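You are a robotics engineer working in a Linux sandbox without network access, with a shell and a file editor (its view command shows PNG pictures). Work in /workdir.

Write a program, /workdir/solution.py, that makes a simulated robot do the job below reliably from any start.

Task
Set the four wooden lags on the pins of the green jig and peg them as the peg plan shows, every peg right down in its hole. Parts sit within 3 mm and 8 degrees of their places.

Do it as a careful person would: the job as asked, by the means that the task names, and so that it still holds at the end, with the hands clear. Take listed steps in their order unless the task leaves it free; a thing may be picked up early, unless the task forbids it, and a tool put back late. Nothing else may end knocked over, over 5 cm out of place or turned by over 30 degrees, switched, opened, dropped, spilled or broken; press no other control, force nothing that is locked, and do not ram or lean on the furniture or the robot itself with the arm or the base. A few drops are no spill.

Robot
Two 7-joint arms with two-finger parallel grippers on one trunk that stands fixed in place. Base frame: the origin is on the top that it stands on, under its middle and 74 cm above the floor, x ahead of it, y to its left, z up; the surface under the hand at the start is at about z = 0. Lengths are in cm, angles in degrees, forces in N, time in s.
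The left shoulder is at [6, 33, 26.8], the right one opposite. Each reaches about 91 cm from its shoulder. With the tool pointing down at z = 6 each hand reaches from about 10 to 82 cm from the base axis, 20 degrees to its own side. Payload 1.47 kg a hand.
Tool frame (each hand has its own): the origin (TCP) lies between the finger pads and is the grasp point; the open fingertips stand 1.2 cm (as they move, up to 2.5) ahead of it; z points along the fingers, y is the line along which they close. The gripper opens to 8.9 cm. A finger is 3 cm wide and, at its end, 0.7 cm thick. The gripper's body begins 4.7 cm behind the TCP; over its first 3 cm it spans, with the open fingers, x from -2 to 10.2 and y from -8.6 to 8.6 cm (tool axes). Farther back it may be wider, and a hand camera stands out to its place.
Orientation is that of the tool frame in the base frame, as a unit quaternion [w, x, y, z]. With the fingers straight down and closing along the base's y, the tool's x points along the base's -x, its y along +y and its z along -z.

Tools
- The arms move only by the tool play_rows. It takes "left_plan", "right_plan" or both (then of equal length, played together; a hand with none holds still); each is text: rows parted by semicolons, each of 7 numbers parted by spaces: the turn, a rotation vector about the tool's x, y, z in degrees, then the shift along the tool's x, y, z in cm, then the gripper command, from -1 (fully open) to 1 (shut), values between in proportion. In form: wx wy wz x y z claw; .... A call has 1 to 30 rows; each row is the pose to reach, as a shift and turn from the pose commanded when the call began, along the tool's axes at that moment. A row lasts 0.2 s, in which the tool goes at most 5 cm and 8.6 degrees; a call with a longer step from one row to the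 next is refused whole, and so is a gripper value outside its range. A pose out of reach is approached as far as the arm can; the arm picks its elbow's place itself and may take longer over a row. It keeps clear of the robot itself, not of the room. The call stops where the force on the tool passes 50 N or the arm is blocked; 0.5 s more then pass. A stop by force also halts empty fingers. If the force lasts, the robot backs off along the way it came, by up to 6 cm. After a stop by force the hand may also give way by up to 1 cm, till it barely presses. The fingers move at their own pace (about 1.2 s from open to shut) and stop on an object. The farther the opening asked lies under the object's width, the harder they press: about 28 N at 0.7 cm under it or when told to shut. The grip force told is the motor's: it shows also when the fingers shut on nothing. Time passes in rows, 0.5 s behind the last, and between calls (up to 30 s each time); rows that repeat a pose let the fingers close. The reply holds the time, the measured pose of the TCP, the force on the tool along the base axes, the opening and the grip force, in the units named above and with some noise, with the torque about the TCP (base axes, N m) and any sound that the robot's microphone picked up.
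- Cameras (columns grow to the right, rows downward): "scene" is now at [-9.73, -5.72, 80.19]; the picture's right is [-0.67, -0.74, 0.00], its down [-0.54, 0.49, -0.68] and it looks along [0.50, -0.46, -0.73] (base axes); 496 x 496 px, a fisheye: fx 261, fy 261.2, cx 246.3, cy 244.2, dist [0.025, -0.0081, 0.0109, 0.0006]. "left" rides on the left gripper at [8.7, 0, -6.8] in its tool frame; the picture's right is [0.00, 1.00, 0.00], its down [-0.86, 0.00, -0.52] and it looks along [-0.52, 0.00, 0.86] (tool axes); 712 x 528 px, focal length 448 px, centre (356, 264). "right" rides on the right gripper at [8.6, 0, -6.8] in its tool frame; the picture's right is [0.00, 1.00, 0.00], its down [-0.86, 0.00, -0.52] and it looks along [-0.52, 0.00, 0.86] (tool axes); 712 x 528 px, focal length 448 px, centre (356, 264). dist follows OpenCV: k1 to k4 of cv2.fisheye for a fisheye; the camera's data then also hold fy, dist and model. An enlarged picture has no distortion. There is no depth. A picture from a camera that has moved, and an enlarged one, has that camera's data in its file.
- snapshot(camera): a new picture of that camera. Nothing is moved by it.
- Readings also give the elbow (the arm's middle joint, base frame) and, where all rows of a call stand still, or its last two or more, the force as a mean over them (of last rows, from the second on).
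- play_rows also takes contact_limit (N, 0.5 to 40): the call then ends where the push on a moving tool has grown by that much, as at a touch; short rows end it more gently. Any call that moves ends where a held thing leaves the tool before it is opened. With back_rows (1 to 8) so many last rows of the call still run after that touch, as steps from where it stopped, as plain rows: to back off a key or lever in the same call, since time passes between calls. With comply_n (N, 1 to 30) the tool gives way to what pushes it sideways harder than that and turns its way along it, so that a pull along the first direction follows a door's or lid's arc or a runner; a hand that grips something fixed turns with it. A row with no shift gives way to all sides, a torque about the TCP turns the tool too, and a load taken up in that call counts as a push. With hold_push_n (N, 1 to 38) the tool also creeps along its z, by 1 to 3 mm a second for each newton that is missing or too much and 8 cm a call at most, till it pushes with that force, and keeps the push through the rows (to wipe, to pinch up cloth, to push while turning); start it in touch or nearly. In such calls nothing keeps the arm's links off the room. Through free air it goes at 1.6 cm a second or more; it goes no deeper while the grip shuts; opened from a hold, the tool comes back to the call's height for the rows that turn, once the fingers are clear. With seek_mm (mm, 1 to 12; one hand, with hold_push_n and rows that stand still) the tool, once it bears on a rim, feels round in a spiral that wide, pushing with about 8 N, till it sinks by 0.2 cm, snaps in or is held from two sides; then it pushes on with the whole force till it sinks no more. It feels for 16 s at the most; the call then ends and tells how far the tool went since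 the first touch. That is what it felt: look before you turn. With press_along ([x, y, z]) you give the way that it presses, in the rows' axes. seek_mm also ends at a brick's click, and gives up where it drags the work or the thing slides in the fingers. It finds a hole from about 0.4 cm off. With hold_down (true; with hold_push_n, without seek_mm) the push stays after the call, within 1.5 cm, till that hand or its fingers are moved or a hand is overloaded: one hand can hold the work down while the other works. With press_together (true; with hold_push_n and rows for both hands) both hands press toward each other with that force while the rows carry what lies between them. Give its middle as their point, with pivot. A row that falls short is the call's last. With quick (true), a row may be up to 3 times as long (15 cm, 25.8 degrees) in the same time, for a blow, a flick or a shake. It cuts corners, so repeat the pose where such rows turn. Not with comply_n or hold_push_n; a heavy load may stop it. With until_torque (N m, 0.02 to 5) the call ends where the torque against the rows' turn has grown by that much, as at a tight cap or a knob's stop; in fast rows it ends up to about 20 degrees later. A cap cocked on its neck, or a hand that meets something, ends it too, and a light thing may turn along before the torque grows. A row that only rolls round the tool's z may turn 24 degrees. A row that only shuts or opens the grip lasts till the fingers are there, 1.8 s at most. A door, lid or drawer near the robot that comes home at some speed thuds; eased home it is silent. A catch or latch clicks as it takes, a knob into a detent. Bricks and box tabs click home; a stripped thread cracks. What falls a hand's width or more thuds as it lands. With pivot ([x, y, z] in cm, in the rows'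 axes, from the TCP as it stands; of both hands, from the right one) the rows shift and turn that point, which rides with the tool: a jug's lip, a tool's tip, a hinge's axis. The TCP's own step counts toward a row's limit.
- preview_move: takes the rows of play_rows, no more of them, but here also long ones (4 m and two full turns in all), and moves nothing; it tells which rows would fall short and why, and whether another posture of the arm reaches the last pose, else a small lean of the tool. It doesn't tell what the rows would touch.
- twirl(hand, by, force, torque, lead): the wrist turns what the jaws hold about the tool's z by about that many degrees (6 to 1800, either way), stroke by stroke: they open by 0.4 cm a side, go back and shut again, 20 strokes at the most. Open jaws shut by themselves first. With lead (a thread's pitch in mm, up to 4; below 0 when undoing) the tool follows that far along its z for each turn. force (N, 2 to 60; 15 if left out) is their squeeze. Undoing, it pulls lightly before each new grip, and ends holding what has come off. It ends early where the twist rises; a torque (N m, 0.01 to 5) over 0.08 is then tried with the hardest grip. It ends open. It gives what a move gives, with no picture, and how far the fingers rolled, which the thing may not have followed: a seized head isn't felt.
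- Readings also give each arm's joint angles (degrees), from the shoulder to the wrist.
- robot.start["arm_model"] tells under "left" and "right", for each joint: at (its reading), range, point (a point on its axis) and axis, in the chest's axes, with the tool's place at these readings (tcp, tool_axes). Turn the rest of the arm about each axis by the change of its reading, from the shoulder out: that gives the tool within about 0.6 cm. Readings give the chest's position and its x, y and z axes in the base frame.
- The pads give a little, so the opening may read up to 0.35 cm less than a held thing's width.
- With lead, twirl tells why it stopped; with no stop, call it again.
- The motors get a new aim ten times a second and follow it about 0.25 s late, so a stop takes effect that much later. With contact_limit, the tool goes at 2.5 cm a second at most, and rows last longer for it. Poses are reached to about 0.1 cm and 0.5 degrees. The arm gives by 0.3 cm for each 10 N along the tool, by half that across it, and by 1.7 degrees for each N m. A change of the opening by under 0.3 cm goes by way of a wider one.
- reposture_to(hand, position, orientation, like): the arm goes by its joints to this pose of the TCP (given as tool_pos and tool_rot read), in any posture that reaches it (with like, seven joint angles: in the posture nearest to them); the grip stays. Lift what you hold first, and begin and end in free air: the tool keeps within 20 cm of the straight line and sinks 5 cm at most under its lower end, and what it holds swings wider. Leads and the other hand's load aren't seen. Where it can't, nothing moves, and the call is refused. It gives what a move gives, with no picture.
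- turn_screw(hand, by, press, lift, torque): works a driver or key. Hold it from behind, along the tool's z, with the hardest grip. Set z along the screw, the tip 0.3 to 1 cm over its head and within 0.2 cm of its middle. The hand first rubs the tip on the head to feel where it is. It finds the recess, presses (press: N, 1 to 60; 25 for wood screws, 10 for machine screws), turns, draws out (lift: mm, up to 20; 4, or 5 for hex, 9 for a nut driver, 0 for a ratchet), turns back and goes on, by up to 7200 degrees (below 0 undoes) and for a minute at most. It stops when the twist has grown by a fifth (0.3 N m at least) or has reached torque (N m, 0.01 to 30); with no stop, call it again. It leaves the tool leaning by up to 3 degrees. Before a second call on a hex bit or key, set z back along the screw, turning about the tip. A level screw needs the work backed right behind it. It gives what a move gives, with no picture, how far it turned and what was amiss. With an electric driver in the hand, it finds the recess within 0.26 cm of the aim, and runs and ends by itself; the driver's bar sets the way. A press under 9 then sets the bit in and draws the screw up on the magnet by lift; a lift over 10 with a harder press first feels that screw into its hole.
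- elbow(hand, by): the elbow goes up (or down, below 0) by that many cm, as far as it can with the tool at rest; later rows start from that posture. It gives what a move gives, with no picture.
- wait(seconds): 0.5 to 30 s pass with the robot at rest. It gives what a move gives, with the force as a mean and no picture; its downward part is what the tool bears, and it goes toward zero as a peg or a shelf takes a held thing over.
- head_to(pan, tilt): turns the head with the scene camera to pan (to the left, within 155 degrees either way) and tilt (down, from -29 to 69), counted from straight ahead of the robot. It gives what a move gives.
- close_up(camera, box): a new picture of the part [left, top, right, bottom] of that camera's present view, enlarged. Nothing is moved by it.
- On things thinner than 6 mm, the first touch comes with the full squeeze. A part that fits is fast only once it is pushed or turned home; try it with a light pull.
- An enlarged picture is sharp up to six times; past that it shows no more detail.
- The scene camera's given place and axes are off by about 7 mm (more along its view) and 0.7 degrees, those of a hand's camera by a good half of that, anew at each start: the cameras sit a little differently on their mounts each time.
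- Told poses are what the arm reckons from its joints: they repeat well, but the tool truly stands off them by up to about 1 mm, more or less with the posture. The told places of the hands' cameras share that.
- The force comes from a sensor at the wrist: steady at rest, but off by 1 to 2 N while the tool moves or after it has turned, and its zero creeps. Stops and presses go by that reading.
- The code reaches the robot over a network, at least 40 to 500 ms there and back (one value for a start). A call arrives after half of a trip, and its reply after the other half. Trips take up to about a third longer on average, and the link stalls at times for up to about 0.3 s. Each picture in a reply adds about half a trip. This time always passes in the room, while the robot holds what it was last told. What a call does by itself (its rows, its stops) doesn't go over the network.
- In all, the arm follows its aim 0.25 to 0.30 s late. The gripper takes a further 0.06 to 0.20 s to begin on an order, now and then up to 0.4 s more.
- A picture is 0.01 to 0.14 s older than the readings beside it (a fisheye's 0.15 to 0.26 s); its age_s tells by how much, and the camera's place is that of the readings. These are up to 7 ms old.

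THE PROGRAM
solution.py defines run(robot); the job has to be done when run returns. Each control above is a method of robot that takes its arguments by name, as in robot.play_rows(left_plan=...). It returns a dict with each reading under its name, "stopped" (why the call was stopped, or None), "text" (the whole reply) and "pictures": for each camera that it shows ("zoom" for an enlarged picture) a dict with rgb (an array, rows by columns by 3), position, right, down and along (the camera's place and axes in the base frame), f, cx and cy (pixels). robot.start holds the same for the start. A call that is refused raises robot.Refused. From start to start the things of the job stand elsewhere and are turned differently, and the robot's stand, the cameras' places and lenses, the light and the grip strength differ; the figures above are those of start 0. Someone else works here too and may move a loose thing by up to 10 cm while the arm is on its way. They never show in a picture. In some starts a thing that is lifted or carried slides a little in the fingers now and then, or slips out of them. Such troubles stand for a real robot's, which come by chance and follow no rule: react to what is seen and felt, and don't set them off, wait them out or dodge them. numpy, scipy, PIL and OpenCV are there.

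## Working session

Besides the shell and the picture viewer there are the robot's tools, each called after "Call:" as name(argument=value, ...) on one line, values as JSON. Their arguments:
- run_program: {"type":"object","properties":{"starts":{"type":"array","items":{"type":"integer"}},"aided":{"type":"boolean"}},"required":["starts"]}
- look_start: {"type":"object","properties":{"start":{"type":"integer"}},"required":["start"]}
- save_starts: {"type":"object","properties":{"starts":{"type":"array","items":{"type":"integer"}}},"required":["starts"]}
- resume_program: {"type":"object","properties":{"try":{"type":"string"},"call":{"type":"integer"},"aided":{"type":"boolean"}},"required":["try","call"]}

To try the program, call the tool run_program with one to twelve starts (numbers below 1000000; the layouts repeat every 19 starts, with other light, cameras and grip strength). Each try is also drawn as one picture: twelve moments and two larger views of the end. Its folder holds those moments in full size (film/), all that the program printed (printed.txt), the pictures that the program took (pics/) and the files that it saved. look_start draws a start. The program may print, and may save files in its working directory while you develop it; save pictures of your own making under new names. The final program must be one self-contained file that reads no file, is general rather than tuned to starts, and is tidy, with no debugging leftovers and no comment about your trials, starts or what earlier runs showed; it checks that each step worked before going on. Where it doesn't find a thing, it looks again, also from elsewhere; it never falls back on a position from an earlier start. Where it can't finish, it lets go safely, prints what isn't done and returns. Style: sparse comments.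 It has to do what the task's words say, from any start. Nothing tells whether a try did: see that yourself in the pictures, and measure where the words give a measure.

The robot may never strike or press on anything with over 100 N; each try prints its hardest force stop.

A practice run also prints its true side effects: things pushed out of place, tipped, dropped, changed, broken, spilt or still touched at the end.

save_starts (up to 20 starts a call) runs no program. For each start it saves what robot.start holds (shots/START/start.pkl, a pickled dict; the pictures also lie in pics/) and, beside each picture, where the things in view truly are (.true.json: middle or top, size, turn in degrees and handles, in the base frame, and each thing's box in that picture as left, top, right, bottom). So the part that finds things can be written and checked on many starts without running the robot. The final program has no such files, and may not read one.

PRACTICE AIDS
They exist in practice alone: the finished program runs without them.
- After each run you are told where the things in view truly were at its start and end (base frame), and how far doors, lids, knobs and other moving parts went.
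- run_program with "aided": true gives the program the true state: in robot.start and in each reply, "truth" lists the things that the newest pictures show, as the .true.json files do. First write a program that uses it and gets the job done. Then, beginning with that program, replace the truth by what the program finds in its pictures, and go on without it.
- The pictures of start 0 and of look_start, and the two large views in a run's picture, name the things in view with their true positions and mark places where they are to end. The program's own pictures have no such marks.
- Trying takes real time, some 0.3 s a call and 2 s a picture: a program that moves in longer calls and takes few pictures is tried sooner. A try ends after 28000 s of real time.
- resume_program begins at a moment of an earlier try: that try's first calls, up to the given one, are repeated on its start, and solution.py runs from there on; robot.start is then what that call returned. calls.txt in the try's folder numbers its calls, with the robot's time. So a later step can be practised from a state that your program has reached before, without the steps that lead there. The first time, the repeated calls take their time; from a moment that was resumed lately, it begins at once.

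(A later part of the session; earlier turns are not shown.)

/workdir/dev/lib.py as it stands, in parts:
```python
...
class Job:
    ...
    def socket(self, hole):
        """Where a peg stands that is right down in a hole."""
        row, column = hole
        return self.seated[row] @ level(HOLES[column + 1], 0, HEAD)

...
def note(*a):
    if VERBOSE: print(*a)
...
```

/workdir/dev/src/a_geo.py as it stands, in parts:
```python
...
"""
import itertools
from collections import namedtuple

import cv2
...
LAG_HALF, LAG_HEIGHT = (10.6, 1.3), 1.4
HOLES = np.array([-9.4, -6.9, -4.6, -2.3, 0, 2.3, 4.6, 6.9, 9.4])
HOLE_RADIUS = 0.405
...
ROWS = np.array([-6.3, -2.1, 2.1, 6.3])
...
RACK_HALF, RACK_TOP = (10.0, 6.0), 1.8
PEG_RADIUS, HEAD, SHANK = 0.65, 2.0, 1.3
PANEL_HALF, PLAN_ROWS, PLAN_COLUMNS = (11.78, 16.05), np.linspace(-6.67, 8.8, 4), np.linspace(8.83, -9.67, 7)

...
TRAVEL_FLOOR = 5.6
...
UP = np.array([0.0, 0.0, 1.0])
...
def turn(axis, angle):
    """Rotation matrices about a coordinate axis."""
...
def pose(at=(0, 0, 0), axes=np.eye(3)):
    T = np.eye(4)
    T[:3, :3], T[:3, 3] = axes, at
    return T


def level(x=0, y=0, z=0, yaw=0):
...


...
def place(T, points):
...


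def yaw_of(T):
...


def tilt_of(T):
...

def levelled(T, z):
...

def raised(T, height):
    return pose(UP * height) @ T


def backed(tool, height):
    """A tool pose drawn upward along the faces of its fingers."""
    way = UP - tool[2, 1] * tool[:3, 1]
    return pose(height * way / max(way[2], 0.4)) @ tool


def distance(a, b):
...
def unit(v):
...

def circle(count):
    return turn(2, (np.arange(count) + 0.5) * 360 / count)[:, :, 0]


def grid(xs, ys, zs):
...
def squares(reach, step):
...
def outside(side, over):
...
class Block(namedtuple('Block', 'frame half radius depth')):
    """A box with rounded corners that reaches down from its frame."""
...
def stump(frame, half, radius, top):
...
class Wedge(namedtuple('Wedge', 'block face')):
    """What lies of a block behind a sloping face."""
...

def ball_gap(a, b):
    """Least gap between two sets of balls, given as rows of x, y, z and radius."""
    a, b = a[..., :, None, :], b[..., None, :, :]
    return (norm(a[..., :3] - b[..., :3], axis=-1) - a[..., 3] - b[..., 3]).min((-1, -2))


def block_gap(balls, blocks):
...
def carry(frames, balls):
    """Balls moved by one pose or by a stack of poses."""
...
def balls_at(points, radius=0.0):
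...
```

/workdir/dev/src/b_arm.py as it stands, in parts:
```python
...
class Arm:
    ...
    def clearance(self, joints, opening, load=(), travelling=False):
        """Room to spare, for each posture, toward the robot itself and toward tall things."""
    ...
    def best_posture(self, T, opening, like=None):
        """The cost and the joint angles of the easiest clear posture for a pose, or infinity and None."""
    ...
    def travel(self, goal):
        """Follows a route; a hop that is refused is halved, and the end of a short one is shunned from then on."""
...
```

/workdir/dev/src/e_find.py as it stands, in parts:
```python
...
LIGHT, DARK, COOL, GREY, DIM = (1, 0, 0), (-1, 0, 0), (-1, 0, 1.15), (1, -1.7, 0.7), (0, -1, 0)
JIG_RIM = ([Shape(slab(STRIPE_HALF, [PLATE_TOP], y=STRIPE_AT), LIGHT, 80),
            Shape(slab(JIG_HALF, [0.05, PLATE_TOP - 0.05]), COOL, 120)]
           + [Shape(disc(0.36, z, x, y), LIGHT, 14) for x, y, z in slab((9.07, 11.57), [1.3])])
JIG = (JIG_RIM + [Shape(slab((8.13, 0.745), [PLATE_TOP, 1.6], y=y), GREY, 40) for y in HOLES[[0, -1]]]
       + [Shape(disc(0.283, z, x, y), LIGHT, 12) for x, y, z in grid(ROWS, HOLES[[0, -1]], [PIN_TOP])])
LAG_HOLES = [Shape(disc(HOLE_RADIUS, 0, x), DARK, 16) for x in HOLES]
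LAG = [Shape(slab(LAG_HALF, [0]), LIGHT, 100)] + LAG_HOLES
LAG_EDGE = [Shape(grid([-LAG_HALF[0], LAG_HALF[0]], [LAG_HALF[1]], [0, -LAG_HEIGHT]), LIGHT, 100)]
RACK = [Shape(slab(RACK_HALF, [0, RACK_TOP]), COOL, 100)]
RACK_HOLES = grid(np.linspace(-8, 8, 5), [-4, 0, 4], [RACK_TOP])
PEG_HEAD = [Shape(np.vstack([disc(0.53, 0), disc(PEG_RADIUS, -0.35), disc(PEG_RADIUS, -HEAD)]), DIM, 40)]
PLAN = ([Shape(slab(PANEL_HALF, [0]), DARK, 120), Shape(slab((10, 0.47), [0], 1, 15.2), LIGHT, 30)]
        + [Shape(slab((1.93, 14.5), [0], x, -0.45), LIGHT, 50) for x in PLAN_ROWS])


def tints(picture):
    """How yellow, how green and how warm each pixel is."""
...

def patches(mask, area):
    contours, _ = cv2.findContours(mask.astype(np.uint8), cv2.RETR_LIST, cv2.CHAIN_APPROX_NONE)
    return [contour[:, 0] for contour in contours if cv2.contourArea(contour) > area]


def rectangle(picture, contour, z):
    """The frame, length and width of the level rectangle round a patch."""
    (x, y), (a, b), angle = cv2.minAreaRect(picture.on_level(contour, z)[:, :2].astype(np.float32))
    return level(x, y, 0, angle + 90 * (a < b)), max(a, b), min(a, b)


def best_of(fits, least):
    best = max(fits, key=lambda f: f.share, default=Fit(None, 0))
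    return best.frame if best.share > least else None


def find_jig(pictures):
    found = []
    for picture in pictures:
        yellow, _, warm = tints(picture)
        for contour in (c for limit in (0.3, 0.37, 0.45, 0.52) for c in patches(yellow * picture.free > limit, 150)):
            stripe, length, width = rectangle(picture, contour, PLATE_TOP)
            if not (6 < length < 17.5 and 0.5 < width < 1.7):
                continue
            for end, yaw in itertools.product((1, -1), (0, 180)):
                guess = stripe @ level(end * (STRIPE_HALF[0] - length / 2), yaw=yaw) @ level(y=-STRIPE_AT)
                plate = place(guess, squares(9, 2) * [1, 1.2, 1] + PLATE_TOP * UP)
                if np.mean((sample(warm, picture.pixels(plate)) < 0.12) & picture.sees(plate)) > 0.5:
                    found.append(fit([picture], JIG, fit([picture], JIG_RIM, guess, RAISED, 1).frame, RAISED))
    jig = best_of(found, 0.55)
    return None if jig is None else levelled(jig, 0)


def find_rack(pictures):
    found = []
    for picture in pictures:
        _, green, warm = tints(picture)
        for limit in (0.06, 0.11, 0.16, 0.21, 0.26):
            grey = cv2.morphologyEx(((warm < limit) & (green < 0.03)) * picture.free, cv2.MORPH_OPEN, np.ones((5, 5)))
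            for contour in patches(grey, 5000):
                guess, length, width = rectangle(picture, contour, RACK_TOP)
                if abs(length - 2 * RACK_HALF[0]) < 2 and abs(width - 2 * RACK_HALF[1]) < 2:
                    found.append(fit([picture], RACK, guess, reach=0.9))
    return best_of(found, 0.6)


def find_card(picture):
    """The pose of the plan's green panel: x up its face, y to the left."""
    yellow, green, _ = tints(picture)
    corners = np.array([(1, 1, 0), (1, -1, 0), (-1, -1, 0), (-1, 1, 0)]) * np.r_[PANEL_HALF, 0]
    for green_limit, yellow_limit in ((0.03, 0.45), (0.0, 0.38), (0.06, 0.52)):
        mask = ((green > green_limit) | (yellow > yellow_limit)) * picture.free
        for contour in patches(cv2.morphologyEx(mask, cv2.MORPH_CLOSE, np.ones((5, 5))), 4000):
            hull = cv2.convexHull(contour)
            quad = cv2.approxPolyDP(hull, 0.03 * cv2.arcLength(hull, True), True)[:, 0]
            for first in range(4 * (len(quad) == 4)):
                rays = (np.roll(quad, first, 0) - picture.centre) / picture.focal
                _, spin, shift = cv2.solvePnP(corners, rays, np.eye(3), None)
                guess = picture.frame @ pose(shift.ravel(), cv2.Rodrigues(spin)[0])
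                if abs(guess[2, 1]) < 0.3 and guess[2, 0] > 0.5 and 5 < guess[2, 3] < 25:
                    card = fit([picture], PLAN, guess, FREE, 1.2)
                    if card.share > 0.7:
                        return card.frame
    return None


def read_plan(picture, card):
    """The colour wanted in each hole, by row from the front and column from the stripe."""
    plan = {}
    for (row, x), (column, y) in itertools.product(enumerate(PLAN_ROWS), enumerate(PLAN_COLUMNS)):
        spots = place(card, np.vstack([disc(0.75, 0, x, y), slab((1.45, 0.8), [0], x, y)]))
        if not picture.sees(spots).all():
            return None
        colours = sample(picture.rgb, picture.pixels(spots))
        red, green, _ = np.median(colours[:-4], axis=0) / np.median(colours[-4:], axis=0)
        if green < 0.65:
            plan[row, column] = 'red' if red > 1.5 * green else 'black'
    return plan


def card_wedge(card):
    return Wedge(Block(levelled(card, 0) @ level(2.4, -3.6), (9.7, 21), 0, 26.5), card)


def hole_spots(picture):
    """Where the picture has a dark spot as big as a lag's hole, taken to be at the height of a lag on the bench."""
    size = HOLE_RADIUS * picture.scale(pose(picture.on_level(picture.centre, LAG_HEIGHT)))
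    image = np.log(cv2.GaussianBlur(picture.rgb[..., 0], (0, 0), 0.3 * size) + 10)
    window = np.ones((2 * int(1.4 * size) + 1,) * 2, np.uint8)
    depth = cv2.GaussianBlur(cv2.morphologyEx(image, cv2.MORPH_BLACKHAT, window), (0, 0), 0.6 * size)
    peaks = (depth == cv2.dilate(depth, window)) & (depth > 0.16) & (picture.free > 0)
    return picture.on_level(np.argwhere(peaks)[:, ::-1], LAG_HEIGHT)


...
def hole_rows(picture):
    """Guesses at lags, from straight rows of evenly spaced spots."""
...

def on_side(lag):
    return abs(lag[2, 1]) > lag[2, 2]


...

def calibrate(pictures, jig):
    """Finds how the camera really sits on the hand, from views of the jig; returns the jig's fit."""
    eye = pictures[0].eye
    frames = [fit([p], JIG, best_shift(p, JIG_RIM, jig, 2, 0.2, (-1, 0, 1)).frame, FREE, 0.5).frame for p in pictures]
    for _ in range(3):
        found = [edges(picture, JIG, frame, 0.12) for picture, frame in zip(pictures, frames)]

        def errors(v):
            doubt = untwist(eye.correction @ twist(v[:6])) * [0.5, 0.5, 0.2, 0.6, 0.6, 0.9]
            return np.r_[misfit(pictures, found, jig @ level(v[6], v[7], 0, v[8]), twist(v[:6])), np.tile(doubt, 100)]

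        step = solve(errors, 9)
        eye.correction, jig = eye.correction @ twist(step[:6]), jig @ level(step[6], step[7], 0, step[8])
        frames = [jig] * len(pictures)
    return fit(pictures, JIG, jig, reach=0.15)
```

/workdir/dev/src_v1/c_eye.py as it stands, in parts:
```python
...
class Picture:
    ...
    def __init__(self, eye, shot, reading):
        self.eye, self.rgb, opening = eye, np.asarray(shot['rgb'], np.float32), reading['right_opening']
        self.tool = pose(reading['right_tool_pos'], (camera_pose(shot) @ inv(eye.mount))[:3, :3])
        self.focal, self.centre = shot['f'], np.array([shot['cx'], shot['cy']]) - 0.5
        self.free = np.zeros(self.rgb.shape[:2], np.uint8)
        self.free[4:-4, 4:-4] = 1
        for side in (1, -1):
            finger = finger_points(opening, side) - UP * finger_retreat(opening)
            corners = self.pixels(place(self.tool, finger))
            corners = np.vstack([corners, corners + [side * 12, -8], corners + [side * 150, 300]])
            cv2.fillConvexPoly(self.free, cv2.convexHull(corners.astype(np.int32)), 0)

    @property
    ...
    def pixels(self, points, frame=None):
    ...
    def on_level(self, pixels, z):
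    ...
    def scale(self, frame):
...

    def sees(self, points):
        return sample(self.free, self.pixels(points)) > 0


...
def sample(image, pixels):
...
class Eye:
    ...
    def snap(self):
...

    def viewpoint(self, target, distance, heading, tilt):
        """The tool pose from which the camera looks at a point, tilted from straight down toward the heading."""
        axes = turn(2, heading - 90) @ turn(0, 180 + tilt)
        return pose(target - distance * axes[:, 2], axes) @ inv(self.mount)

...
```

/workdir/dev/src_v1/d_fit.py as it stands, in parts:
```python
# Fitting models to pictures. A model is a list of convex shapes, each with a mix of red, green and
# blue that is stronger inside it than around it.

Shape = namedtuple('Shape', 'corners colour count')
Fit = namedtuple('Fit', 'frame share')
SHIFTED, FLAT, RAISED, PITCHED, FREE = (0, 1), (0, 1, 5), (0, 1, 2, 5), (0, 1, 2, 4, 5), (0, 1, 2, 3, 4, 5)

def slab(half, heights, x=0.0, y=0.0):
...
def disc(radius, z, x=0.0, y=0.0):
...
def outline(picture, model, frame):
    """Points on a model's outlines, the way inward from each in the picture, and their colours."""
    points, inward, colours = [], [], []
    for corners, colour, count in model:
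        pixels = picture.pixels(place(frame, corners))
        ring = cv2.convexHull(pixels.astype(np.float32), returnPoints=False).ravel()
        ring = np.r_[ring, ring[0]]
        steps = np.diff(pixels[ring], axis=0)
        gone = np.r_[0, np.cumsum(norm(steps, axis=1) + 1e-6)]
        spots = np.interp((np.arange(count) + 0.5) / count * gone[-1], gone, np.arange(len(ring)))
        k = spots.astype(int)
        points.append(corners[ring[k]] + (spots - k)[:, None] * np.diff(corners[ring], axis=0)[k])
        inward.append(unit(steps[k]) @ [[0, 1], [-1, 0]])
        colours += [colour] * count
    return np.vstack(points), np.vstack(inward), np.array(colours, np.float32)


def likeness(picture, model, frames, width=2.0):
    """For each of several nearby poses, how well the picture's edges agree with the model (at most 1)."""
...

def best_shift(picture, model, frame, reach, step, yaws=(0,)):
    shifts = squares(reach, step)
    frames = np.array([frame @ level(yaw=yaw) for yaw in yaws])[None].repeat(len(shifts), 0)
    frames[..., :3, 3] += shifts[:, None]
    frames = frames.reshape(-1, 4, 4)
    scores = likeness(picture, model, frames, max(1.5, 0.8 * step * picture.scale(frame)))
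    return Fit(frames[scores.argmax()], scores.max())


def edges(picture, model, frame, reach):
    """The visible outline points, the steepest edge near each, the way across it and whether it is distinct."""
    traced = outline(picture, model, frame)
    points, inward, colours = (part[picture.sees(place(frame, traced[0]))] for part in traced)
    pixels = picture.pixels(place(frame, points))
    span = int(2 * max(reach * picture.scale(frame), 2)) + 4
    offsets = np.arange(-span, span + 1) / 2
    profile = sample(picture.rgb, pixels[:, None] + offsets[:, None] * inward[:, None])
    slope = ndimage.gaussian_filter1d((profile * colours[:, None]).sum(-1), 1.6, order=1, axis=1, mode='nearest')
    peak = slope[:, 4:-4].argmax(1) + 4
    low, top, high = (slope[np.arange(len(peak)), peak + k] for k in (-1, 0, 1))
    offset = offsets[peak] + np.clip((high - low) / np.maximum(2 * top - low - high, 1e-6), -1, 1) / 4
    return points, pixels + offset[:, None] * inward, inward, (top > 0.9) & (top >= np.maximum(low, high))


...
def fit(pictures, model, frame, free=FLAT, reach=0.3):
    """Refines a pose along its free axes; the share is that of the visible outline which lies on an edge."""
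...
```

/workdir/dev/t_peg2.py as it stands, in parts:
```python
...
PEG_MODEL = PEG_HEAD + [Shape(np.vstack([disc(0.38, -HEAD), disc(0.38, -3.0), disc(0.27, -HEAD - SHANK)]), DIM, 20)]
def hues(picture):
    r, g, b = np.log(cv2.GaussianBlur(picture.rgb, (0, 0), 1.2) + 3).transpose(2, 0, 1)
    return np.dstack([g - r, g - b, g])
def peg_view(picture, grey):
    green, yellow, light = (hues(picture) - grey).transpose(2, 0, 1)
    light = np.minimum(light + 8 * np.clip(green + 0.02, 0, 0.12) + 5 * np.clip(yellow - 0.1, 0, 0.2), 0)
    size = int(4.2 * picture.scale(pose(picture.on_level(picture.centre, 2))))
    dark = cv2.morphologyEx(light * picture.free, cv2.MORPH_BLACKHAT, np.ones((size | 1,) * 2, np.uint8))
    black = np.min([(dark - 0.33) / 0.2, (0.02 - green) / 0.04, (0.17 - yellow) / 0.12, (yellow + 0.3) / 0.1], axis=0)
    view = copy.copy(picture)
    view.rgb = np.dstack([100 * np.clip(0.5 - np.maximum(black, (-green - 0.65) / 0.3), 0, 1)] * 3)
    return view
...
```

View /workdir/v/a.png

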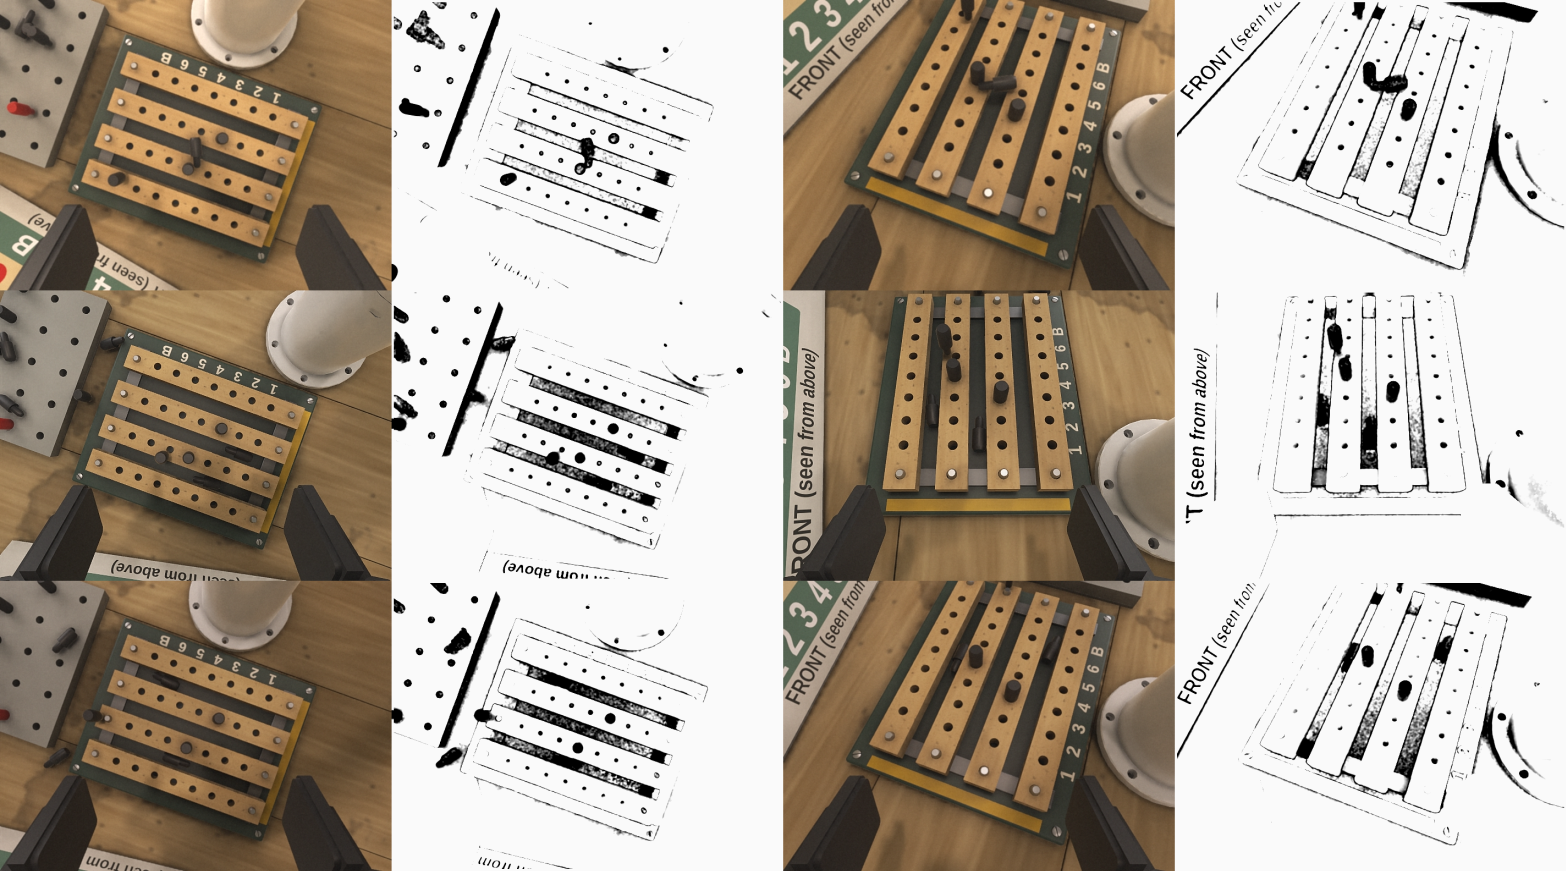

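```bash
cd /workdir && python3 - <<'E'
p='dev/src/a_geo.py'; s=open(p).read()
s=s.replace("import itertools\nfrom collections import namedtuple\n","import copy\nimport itertools\nfrom collections import namedtuple\nfrom dataclasses import dataclass\n")
s=s.replace('''def ball_gap(a, b):''','''class Footprints(namedtuple('Footprints', 'tree top')):
    """Things of unknown shape, given by points of the bench that they cover."""

    def gap(self, points):
        return outside(self.tree.query(points[..., :2], distance_upper_bound=6)[0] - 0.4, points[..., 2] - self.top)


def ball_gap(a, b):''')
s=s.replace('''def circle(count):''','''def direction(bearing, slant):
    return (turn(2, bearing) @ turn(1, slant))[:, 2]


def circle(count):''')
s=s.replace('''def raised(T, height):
    return pose(UP * height) @ T
''','''def raised(T, height):
    return pose(UP * height) @ T


def shifted(T, shifts):
    frames = np.tile(T, (len(shifts), 1, 1))
    frames[:, :3, 3] += shifts
    return frames
''')
open(p,'w').write(s)

p='dev/src/c_eye.py'; s=open(p).read()
a=s.index("    def viewpoint(")
s=s[:a]+'''    def viewpoint(self, target, away, heading):
        """The tool pose from which the camera looks back at a point, the picture's top toward the heading."""
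        slant = Rotation.from_rotvec(unit(np.cross(UP, away)) * np.arccos(unit(away)[2])).as_matrix()
        return pose(target + away, slant @ turn(2, heading - 90) @ turn(0, 180)) @ inv(self.mount)

    def look(self, target, distance, bearing=0, slant=0, headings=range(0, 360, 20), blocks=()):
        """Takes a picture of a point, from as near the given direction as the arm and a free sight allow."""
        arm, wanted = self.arm, direction(bearing, slant)
        ways = np.array([wanted] + [direction(b, s) for b in range(0, 360, 30) for s in (12, 24, 36)])
        sights = target + ways[:, None] * np.geomspace(1, distance, 12)[:, None]
        room = np.min([block.gap(sights) for block in [*blocks, *arm.stands, *arm.tall_things]], axis=(0, 2))
        costs = 9 * norm(ways - wanted, axis=1) + 8 * np.clip(0.6 - room, 0, 1.5)
        options = [(np.inf, None)]
        for k in np.argsort(costs):
            for heading in headings if costs[k] + 1.5 < options[0][0] else ():
                cost, q = arm.best_posture(self.viewpoint(target, distance * ways[k], heading), arm.opening)
                if q is not None and arm.clearance(q[None], arm.opening, arm.load, True)[0] > 0:
                    options.append((costs[k] + cost + abs(q - arm.joints).max() / 90, q))
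            options.sort(key=lambda option: option[0])
        for _, q in options[:-1][:3]:
            try:
                arm.travel(q)
            except NoWay:
                continue
            return self.snap()
        return None

    def views(self, *stops, **options):
        """Pictures from those of the stops that are in reach, each taken only when it is wanted."""
        return filter(None, (self.look(*stop, **options) for stop in stops))
'''
s=s.replace('''    def sees(self, points):''','''    def scale_at(self, z):
        return self.scale(pose(self.on_level(self.centre, z)))

    def sees(self, points):''')
s=s.replace('''            corners = np.vstack([corners, corners + [side * 12, -8], corners + [side * 150, 300]])
            cv2.fillConvexPoly(self.free, cv2.convexHull(corners.astype(np.int32)), 0)
''','''            self.hide(np.vstack([corners, corners + [side * 12, -8], corners + [side * 150, 300]]))

    def hide(self, corners):
        self.free = cv2.fillConvexPoly(self.free.copy(), cv2.convexHull(corners.round().astype(np.int32)), 0)
''')
open(p,'w').write(s)

p='dev/src/d_fit.py'; s=open(p).read()
s=s.replace('''# blue that is stronger inside it than around it.

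Shape = namedtuple('Shape', 'corners colour count')''','''# blue that is stronger inside it than around it; some show only from the side that they face.

Shape = namedtuple('Shape', 'corners colour count facing', defaults=[None])''')
s=s.replace('''SHIFTED, FLAT, RAISED, PITCHED, FREE = (0, 1), (0, 1, 5), (0, 1, 2, 5), (0, 1, 2, 4, 5), (0, 1, 2, 3, 4, 5)''','''SLID, MOVED, FLAT, RAISED = (0, 1), (0, 1, 2), (0, 1, 5), (0, 1, 2, 5)
TIPPED, PITCHED, FREE = (0, 1, 2, 3, 4), (0, 1, 2, 4, 5), (0, 1, 2, 3, 4, 5)''')
s=s.replace('''    for corners, colour, count in model:
        pixels''','''    camera = unit(place(inv(frame), picture.frame[:3, 3]))
    for corners, colour, count, facing in model:
        if facing is not None and camera @ facing < 0.3:
            continue
        pixels''')
a=s.index("def best_shift("); b=s.index("def edges(")
s=s[:a]+'''def likeliest(pictures, model, frames, step):
    """The best of poses that lie about a step apart."""
    scores = np.mean([likeness(p, model, frames, max(1.5, 0.8 * step * p.scale(frames[0]))) for p in pictures], axis=0)
    return Fit(frames[scores.argmax()], scores.max())


def best_shift(pictures, model, frame, reach, step):
    return likeliest(pictures, model, shifted(frame, squares(reach, step)), step)


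def best_of(fits):
    return max(fits, key=lambda candidate: candidate.share, default=Fit(None, 0))


'''+s[b:]
open(p,'w').write(s)

p='dev/src/e_find.py'; s=open(p).read()
a=s.index("LAG_HOLES = "); b=s.index("PLAN = (")
s=s[:a]+'''LAG_HOLES = [Shape(disc(HOLE_RADIUS, 0, x), DARK, 16) for x in HOLES]
LAG_FACE = [Shape(slab(LAG_HALF, [0]), LIGHT, 100)] + LAG_HOLES
TO_EDGE = pose((0, LAG_HALF[1], -LAG_HEIGHT / 2), turn(0, -90))
LAG_EDGE = ([Shape(slab((LAG_HALF[0], LAG_HEIGHT / 2), [0]), LIGHT, 100)]
            + [Shape(place(inv(TO_EDGE), hole.corners) * [1, -side, 1], DARK, 12, (0, side, 0))
               for hole in LAG_HOLES for side in (1, -1)])
RACK = [Shape(slab(RACK_HALF, [0, RACK_TOP]), COOL, 100)]
RACK_HOLES = grid(np.linspace(-8, 8, 5), [-4, 0, 4], [RACK_TOP])
PEG_HEAD = [Shape(np.vstack([disc(0.53, 0), disc(PEG_RADIUS, -0.35), disc(PEG_RADIUS, -HEAD)]), DIM, 40)]
WHOLE_PEG = PEG_HEAD + [Shape(np.vstack([disc(0.38, -HEAD), disc(0.38, -3), disc(0.27, -HEAD - SHANK)]), DIM, 20)]
'''+s[b:]
s=s.replace('''def best_of(fits, least):
    best = max(fits, key=lambda f: f.share, default=Fit(None, 0))
    return best.frame if best.share > least else None


''','')
s=s.replace('''    jig = best_of(found, 0.55)
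    return None if jig is None else levelled(jig, 0)''','''    jig = best_of(found)
    return levelled(jig.frame, 0) if jig.share > 0.55 else None''')
s=s.replace('''    return best_of(found, 0.6)''','''    rack = best_of(found)
    return rack.frame if rack.share > 0.6 else None''')
s=s.replace('''def patches(mask, area):''','''def hues(picture):
    """Logarithms of green over red, of green over blue and of green, for each pixel."""
    r, g, b = np.log(cv2.GaussianBlur(picture.rgb, (0, 0), 1.2) + 3).transpose(2, 0, 1)
    return np.dstack([g - r, g - b, g])


def window(size):
    return np.ones((int(size) | 1,) * 2, np.uint8)


def patches(mask, area):''')
s=s.replace("cv2.MORPH_OPEN, np.ones((5, 5))","cv2.MORPH_OPEN, window(5)").replace("cv2.MORPH_CLOSE, np.ones((5, 5))","cv2.MORPH_CLOSE, window(5)")
s=s.replace('"""The colour wanted in each hole','"""The kind of peg wanted in each hole').replace("'red' if red > 1.5 * green else 'black'","RED_PEG if red > 1.5 * green else BLACK_PEG")
s=s.replace("Wedge(Block(levelled(card, 0) @ level(2.4, -3.6), (9.7, 21), 0, 26.5), card)","Wedge(stump(levelled(card, 0) @ level(2.4, -3.6), (9.7, 21), 0, CARD_TOP), card)")
cal=s[s.index("def calibrate("):].rstrip()+'\n'
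cal=cal.replace('''    frames = [fit([p], JIG, best_shift(p, JIG_RIM, jig, 2, 0.2, (-1, 0, 1)).frame, FREE, 0.5).frame for p in pictures]
''','''    guesses = np.vstack([shifted(jig @ level(yaw=yaw), squares(2, 0.2)) for yaw in (-1, 0, 1)])
    frames = [fit([p], JIG, likeliest([p], JIG_RIM, guesses, 0.2).frame, FREE, 0.5).frame for p in pictures]
''')
s=s.replace("def find_rack(",cal+"\n\ndef find_rack(",1)
s=s.replace('''def hole_spots(picture):''','''def find_footprints(pictures, known):
    """Whatever else covers the bench, told by its colour from the wood."""
    cells = grid(np.arange(-5, 60, 0.5), np.arange(-100, 30, 0.5), [0]).reshape(130, -1, 3)
    seen, bare = np.zeros((2, *cells.shape[:2]), bool)
    for picture in pictures:
        colours, shown = sample(hues(picture), picture.pixels(cells)), picture.sees(cells)
        green, yellow, light = (colours - np.median(colours[shown], axis=0)).transpose(2, 0, 1)
        seen |= shown
        bare |= shown & (green > -0.25) & (yellow - green > -0.17) & (light > -0.9)
    labels, _ = ndimage.label(seen & ~bare & (np.min([block.gap(cells) for block in known], axis=0) > 1.5))
    return Footprints(cKDTree(cells[(labels > 0) & (np.bincount(labels.ravel())[labels] > 28), :2]), TRAVEL_FLOOR)


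def hole_spots(picture):''')
s=s.replace('''    size = HOLE_RADIUS * picture.scale(pose(picture.on_level(picture.centre, LAG_HEIGHT)))''','''    size = HOLE_RADIUS * picture.scale_at(LAG_HEIGHT)''')
s=s.replace('''    window = np.ones((2 * int(1.4 * size) + 1,) * 2, np.uint8)
    depth = cv2.GaussianBlur(cv2.morphologyEx(image, cv2.MORPH_BLACKHAT, window), (0, 0), 0.6 * size)
    peaks = (depth == cv2.dilate(depth, window)) & (depth > 0.16) & (picture.free > 0)
    return picture.on_level(np.argwhere(peaks)[:, ::-1], LAG_HEIGHT)''','''    depth = cv2.GaussianBlur(cv2.morphologyEx(image, cv2.MORPH_BLACKHAT, window(2.8 * size)), (0, 0), 0.6 * size)
    return picture.on_level(peaks(picture, depth, 2.8 * size, 0.16), LAG_HEIGHT)''')
s=s.replace('''def rectangle(picture''','''def peaks(picture, image, size, least):
    """The pixels where an image has its local maxima, the highest first."""
    mask = (image == cv2.dilate(image, window(size))) & (image > least) & (picture.free > 0)
    return np.argwhere(mask)[np.argsort(-image[mask]), ::-1]


def rectangle(picture''')
s=s[:s.index("def on_side(lag):")]+'''def rolled(lag, angle):
    return lag @ pose(axes=turn(0, angle))


def same_lag(a, b):
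    along, across, height = place(inv(a), b[:3, 3])
    return abs(along) < 10 and abs(across) < 1.4 and abs(height) < 1.1 and abs(a[:3, 0] @ b[:3, 0]) > 0.98


def lags_by_holes(picture):
    """Lags that show their holes, the plainest first. Those flat on the bench are exact, the others guesses."""
    fits = []
    for guess in hole_rows(picture):
        guess = likeliest([picture], LAG_FACE, [rolled(guess, angle) for angle in range(-60, 61, 15)], 0.15).frame
        lag = fit([picture], LAG_FACE, guess, FREE)
        middle = picture.on_level(picture.pixels(guess[:3, 3]), LAG_HEIGHT)
        flat = fit([picture], LAG_FACE, level(*middle, yaw_of(guess)))
        whole = picture.sees(place(flat.frame, slab(LAG_HALF, [0]))).all()
        plain = whole and flat.share > max(lag.share - 0.1, 0.85) and lag.frame[2, 3] < LAG_HEIGHT + 0.35
        note('row', guess[:3, 3], 'free', lag.share, lag.frame[:3, 3], lag.frame[2, :3], 'flat', flat.share, plain)
        fits.append(Fit(flat.frame, flat.share + 1) if plain else lag)
    return [Part(LAG, lag.frame) for lag in sorted(fits, key=lambda lag: -lag.share) if lag.share > 0.65]


def lags_on_edge(picture):
    """Guesses at lags that stand on a narrow side, from long straight edges."""
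    least = 8 * picture.scale_at(3)
    red = cv2.GaussianBlur(90 * np.log(picture.rgb[..., 0] / 20 + 1), (0, 0), 1).astype(np.uint8)
    lines = cv2.HoughLinesP(cv2.Canny(red, 8, 20) * picture.free, 1, np.pi / 360, int(least / 2),
                            minLineLength=least, maxLineGap=8)
    fits = []
    for line, z in itertools.product([] if lines is None else lines, (2.6, 4)):
        a, b = picture.on_level(line.reshape(2, 2), z)
        edge = level(*(a + b) / 2, np.degrees(np.arctan2(b[1] - a[1], b[0] - a[0])))
        shifts = grid(np.arange(-7, 7.1, 0.25), [-LAG_HEIGHT / 2, LAG_HEIGHT / 2], [0])
        guess = likeliest([picture], LAG_EDGE[:1], shifted(edge, shifts @ edge[:3, :3].T), 0.25)
        if guess.share > 0.5 and picture.sees(place(guess.frame, slab((8, 0), [0]))).all():
            fits.append(fit([picture], LAG_EDGE[:1], guess.frame, PITCHED))
    return [Part(LAG_ON_EDGE, lag.frame) for lag in sorted(fits, key=lambda lag: -lag.share) if lag.share > 0.75]


def confirm_lag(pictures, guess):
    """Fits a guess from the first picture to all of them; None if they don't bear it out."""
    ray = unit(guess.frame[:3, 3] - pictures[0].frame[:3, 3])
    steps = grid(np.arange(-1.6, 1.7, 0.2), np.arange(-5, 5.1, 0.25), [0]) @ [ray, guess.frame[:3, 0], UP]
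    kinds = [(guess.kind, rolled(guess.frame, angle)) for angle in range(-45, 46, 15)]
    if guess.kind is LAG:
        kinds += [(LAG_ON_EDGE, frame @ end @ TO_EDGE) for _, frame in kinds for end in LAG.turns]
    rough = [(likeliest(pictures, kind.model, shifted(frame, steps), 0.25), kind)
             for kind, frame in kinds if tilt_of(frame) < 52]
    if not rough:
        return None
    lag, kind = max(rough, key=lambda pair: pair[0].share)
    lag = fit(pictures, kind.model, lag.frame, FREE)
    note('confirm', kind is LAG, lag.share, lag.frame[:3, 3], lag.frame[2, :3])
    return Part(kind, lag.frame) if lag.share > 0.65 else None


def peg_view(picture, grey, shades=()):
    """A copy of a picture that is dark only where it has a peg's black or red; things known to be dark are hidden."""
    green, yellow, light = (hues(picture) - grey).transpose(2, 0, 1)
    light = np.minimum(light + 8 * np.clip(green + 0.02, 0, 0.12) + 5 * np.clip(yellow - 0.1, 0, 0.2), 0)
    dark = cv2.morphologyEx(light * picture.free, cv2.MORPH_BLACKHAT, window(4.2 * picture.scale_at(2)))
    black = np.min([(dark - 0.3) / 0.2, (0.02 - green) / 0.04, (0.18 - yellow) / 0.12, (yellow + 0.3) / 0.1], axis=0)
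    view = copy.copy(picture)
    view.rgb = np.dstack([100 - 25 * np.clip(np.maximum(black, (-green - 0.65) / 0.3) + 0.5, 0, 1)] * 3)
    for corners in shades:
        view.hide((picture.pixels(corners)[:, None] + 2 * circle(4)[:, :2]).reshape(-1, 2))
    return view


def peg_cover(view, hidden):
    """How much of a peg's width round each pixel of a peg view is dark."""
    dark = np.where(view.free, (100 - view.rgb[..., 0]) / 25, np.float32(hidden))
    return cv2.GaussianBlur(dark, (0, 0), 0.45 * view.scale_at(2))


def peg_kind(pictures, frame):
    colours = np.vstack([sample(picture.rgb, picture.pixels(place(frame, disc(0.3, -1)))) for picture in pictures])
    red, green, _ = np.median(colours, axis=0)
    return RED_PEG if red > 1.7 * green + 10 else BLACK_PEG


def peg_in(pictures, views, socket, name):
    """The peg that stands right down in a socket, or None."""
    guess = best_shift(pictures + views, PEG_HEAD, socket, 0.2, 0.1)
    if guess.share < 0.45:
        return None
    peg = fit(pictures, PEG_HEAD, guess.frame, MOVED, 0.2)
    note('socket', name, guess.share, peg.share, peg.frame[:3, 3] - socket[:3, 3])
    if peg.share < 0.45 or distance(peg.frame, socket) > 0.3 or abs(peg.frame[2, 3] - socket[2, 3]) > 0.45:
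        return None
    return Part(peg_kind(pictures, peg.frame), levelled(peg.frame, socket[2, 3]), name)


def confirm_peg(pictures, views, line, clutter):
    """Seeks a peg in any attitude near a line of points, resting on the clutter; None if there is none."""
    heads = np.unique((np.vstack([point + squares(1.4, 0.2) for point in line]) * 5).round(), axis=0) / 5
    heads = heads[block_gap(balls_at(heads)[:, None], clutter) > 0.4]
    cover = np.mean([sample(peg_cover(view, 0.6), view.pixels(heads)) for view in views], axis=0)
    heads, rough = heads[np.argsort(-cover)[:250]], []
    for tilt in range(0, 181, 15):
        for yaw in np.linspace(0, 360, int(23.5 * np.sin(np.radians(tilt))) + 1, endpoint=False):
            frames = shifted(pose(axes=turn(2, yaw) @ turn(1, tilt)) @ level(z=HEAD / 2), heads)
            frames = frames[abs(block_gap(carry(frames, BLACK_PEG.balls), clutter)) < 0.35]
            rough += [likeliest(pictures + views, WHOLE_PEG, frames, 0.2)] if len(frames) else []
    if best_of(rough).share < 0.3:
        note('no peg', line[0], best_of(rough).share)
        return None
    peg = fit(pictures + views, WHOLE_PEG, best_of(rough).frame, TIPPED, 0.2)
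    tilt, head = tilt_of(peg.frame), place(peg.frame, -HEAD / 2 * UP)
    note('peg', best_of(rough).share, peg.share, place(peg.frame, [0, 0, -1.65]), tilt)
    square = 90 * round(tilt / 90)
    axes = turn(2, np.degrees(np.arctan2(peg.frame[1, 2], peg.frame[0, 2]))) @ turn(1, square if abs(tilt - square) < 9 else tilt)
    frames = shifted(pose(head, axes) @ level(z=HEAD / 2), np.outer(np.arange(-0.3, 0.31, 0.02), UP))
    frame = frames[abs(block_gap(carry(frames, BLACK_PEG.balls), clutter)).argmin()]
    return Part(peg_kind(pictures, frame), frame) if peg.share > 0.4 else None


def sunk_pegs(views, pictures, jig):
    """Points where something less green than the jig's plate lies in a gap between the lags."""
    found = []
    for x in (ROWS[1:] + ROWS[:-1]) / 2:
        points = place(jig, grid(x + np.linspace(-0.25, 0.25, 5), np.arange(-8.2, 8.3, 0.1), [2.3])).reshape(5, -1, 3)
        greens = [np.where(view.sees(points).all(0), sample(hues(picture), picture.pixels(points))[..., 0].mean(0), 9)
                  for view, picture in zip(views, pictures)]
        greens = [np.where(green < 9, green - np.percentile(green[green < 9], 70), -9)
                  for green in greens if np.mean(green < 9) > 0.5]
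        green = np.max(greens, axis=0, initial=-9).ravel()
        dip = ndimage.uniform_filter1d(np.where(green > -9, np.maximum(green, -0.15), 0), 15)
        note('gap', x, dip.min(), points[2, dip.argmin()])
        found += [points[2, dip.argmin()]] if dip.min() < -0.04 else []
    return found
'''
open(p,'w').write(s)
p='dev/src/a_geo.py'; s=open(p).read()
s=s.replace("PANEL_HALF, PLAN_ROWS,","CARD_TOP = 26.5\nPANEL_HALF, PLAN_ROWS,")
open(p,'w').write(s)
E
sed -n 1,30p dev/src/e_find.py
```

```text
# Finding things

LIGHT, DARK, COOL, GREY, DIM = (1, 0, 0), (-1, 0, 0), (-1, 0, 1.15), (1, -1.7, 0.7), (0, -1, 0)
JIG_RIM = ([Shape(slab(STRIPE_HALF, [PLATE_TOP], y=STRIPE_AT), LIGHT, 80),
            Shape(slab(JIG_HALF, [0.05, PLATE_TOP - 0.05]), COOL, 120)]
           + [Shape(disc(0.36, z, x, y), LIGHT, 14) for x, y, z in slab((9.07, 11.57), [1.3])])
JIG = (JIG_RIM + [Shape(slab((8.13, 0.745), [PLATE_TOP, 1.6], y=y), GREY, 40) for y in HOLES[[0, -1]]]
       + [Shape(disc(0.283, z, x, y), LIGHT, 12) for x, y, z in grid(ROWS, HOLES[[0, -1]], [PIN_TOP])])
LAG_HOLES = [Shape(disc(HOLE_RADIUS, 0, x), DARK, 16) for x in HOLES]
LAG_FACE = [Shape(slab(LAG_HALF, [0]), LIGHT, 100)] + LAG_HOLES
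TO_EDGE = pose((0, LAG_HALF[1], -LAG_HEIGHT / 2), turn(0, -90))
LAG_EDGE = ([Shape(slab((LAG_HALF[0], LAG_HEIGHT / 2), [0]), LIGHT, 100)]
            + [Shape(place(inv(TO_EDGE), hole.corners) * [1, -side, 1], DARK, 12, (0, side, 0))
               for hole in LAG_HOLES for side in (1, -1)])
RACK = [Shape(slab(RACK_HALF, [0, RACK_TOP]), COOL, 100)]
RACK_HOLES = grid(np.linspace(-8, 8, 5), [-4, 0, 4], [RACK_TOP])
PEG_HEAD = [Shape(np.vstack([disc(0.53, 0), disc(PEG_RADIUS, -0.35), disc(PEG_RADIUS, -HEAD)]), DIM, 40)]
WHOLE_PEG = PEG_HEAD + [Shape(np.vstack([disc(0.38, -HEAD), disc(0.38, -3), disc(0.27, -HEAD - SHANK)]), DIM, 20)]
PLAN = ([Shape(slab(PANEL_HALF, [0]), DARK, 120), Shape(slab((10, 0.47), [0], 1, 15.2), LIGHT, 30)]
        + [Shape(slab((1.93, 14.5), [0], x, -0.45), LIGHT, 50) for x in PLAN_ROWS])


def tints(picture):
    """How yellow, how green and how warm each pixel is."""
    r, g, b = cv2.GaussianBlur(picture.rgb, (0, 0), 0.9).transpose(2, 0, 1) + 3
    return (g - b) / (g + b), (g - np.maximum(r, b)) / (g + r), (r - b) / (r + b)


def hues(picture):
    """Logarithms of green over red, of green over blue and of green, for each pixel."""
```

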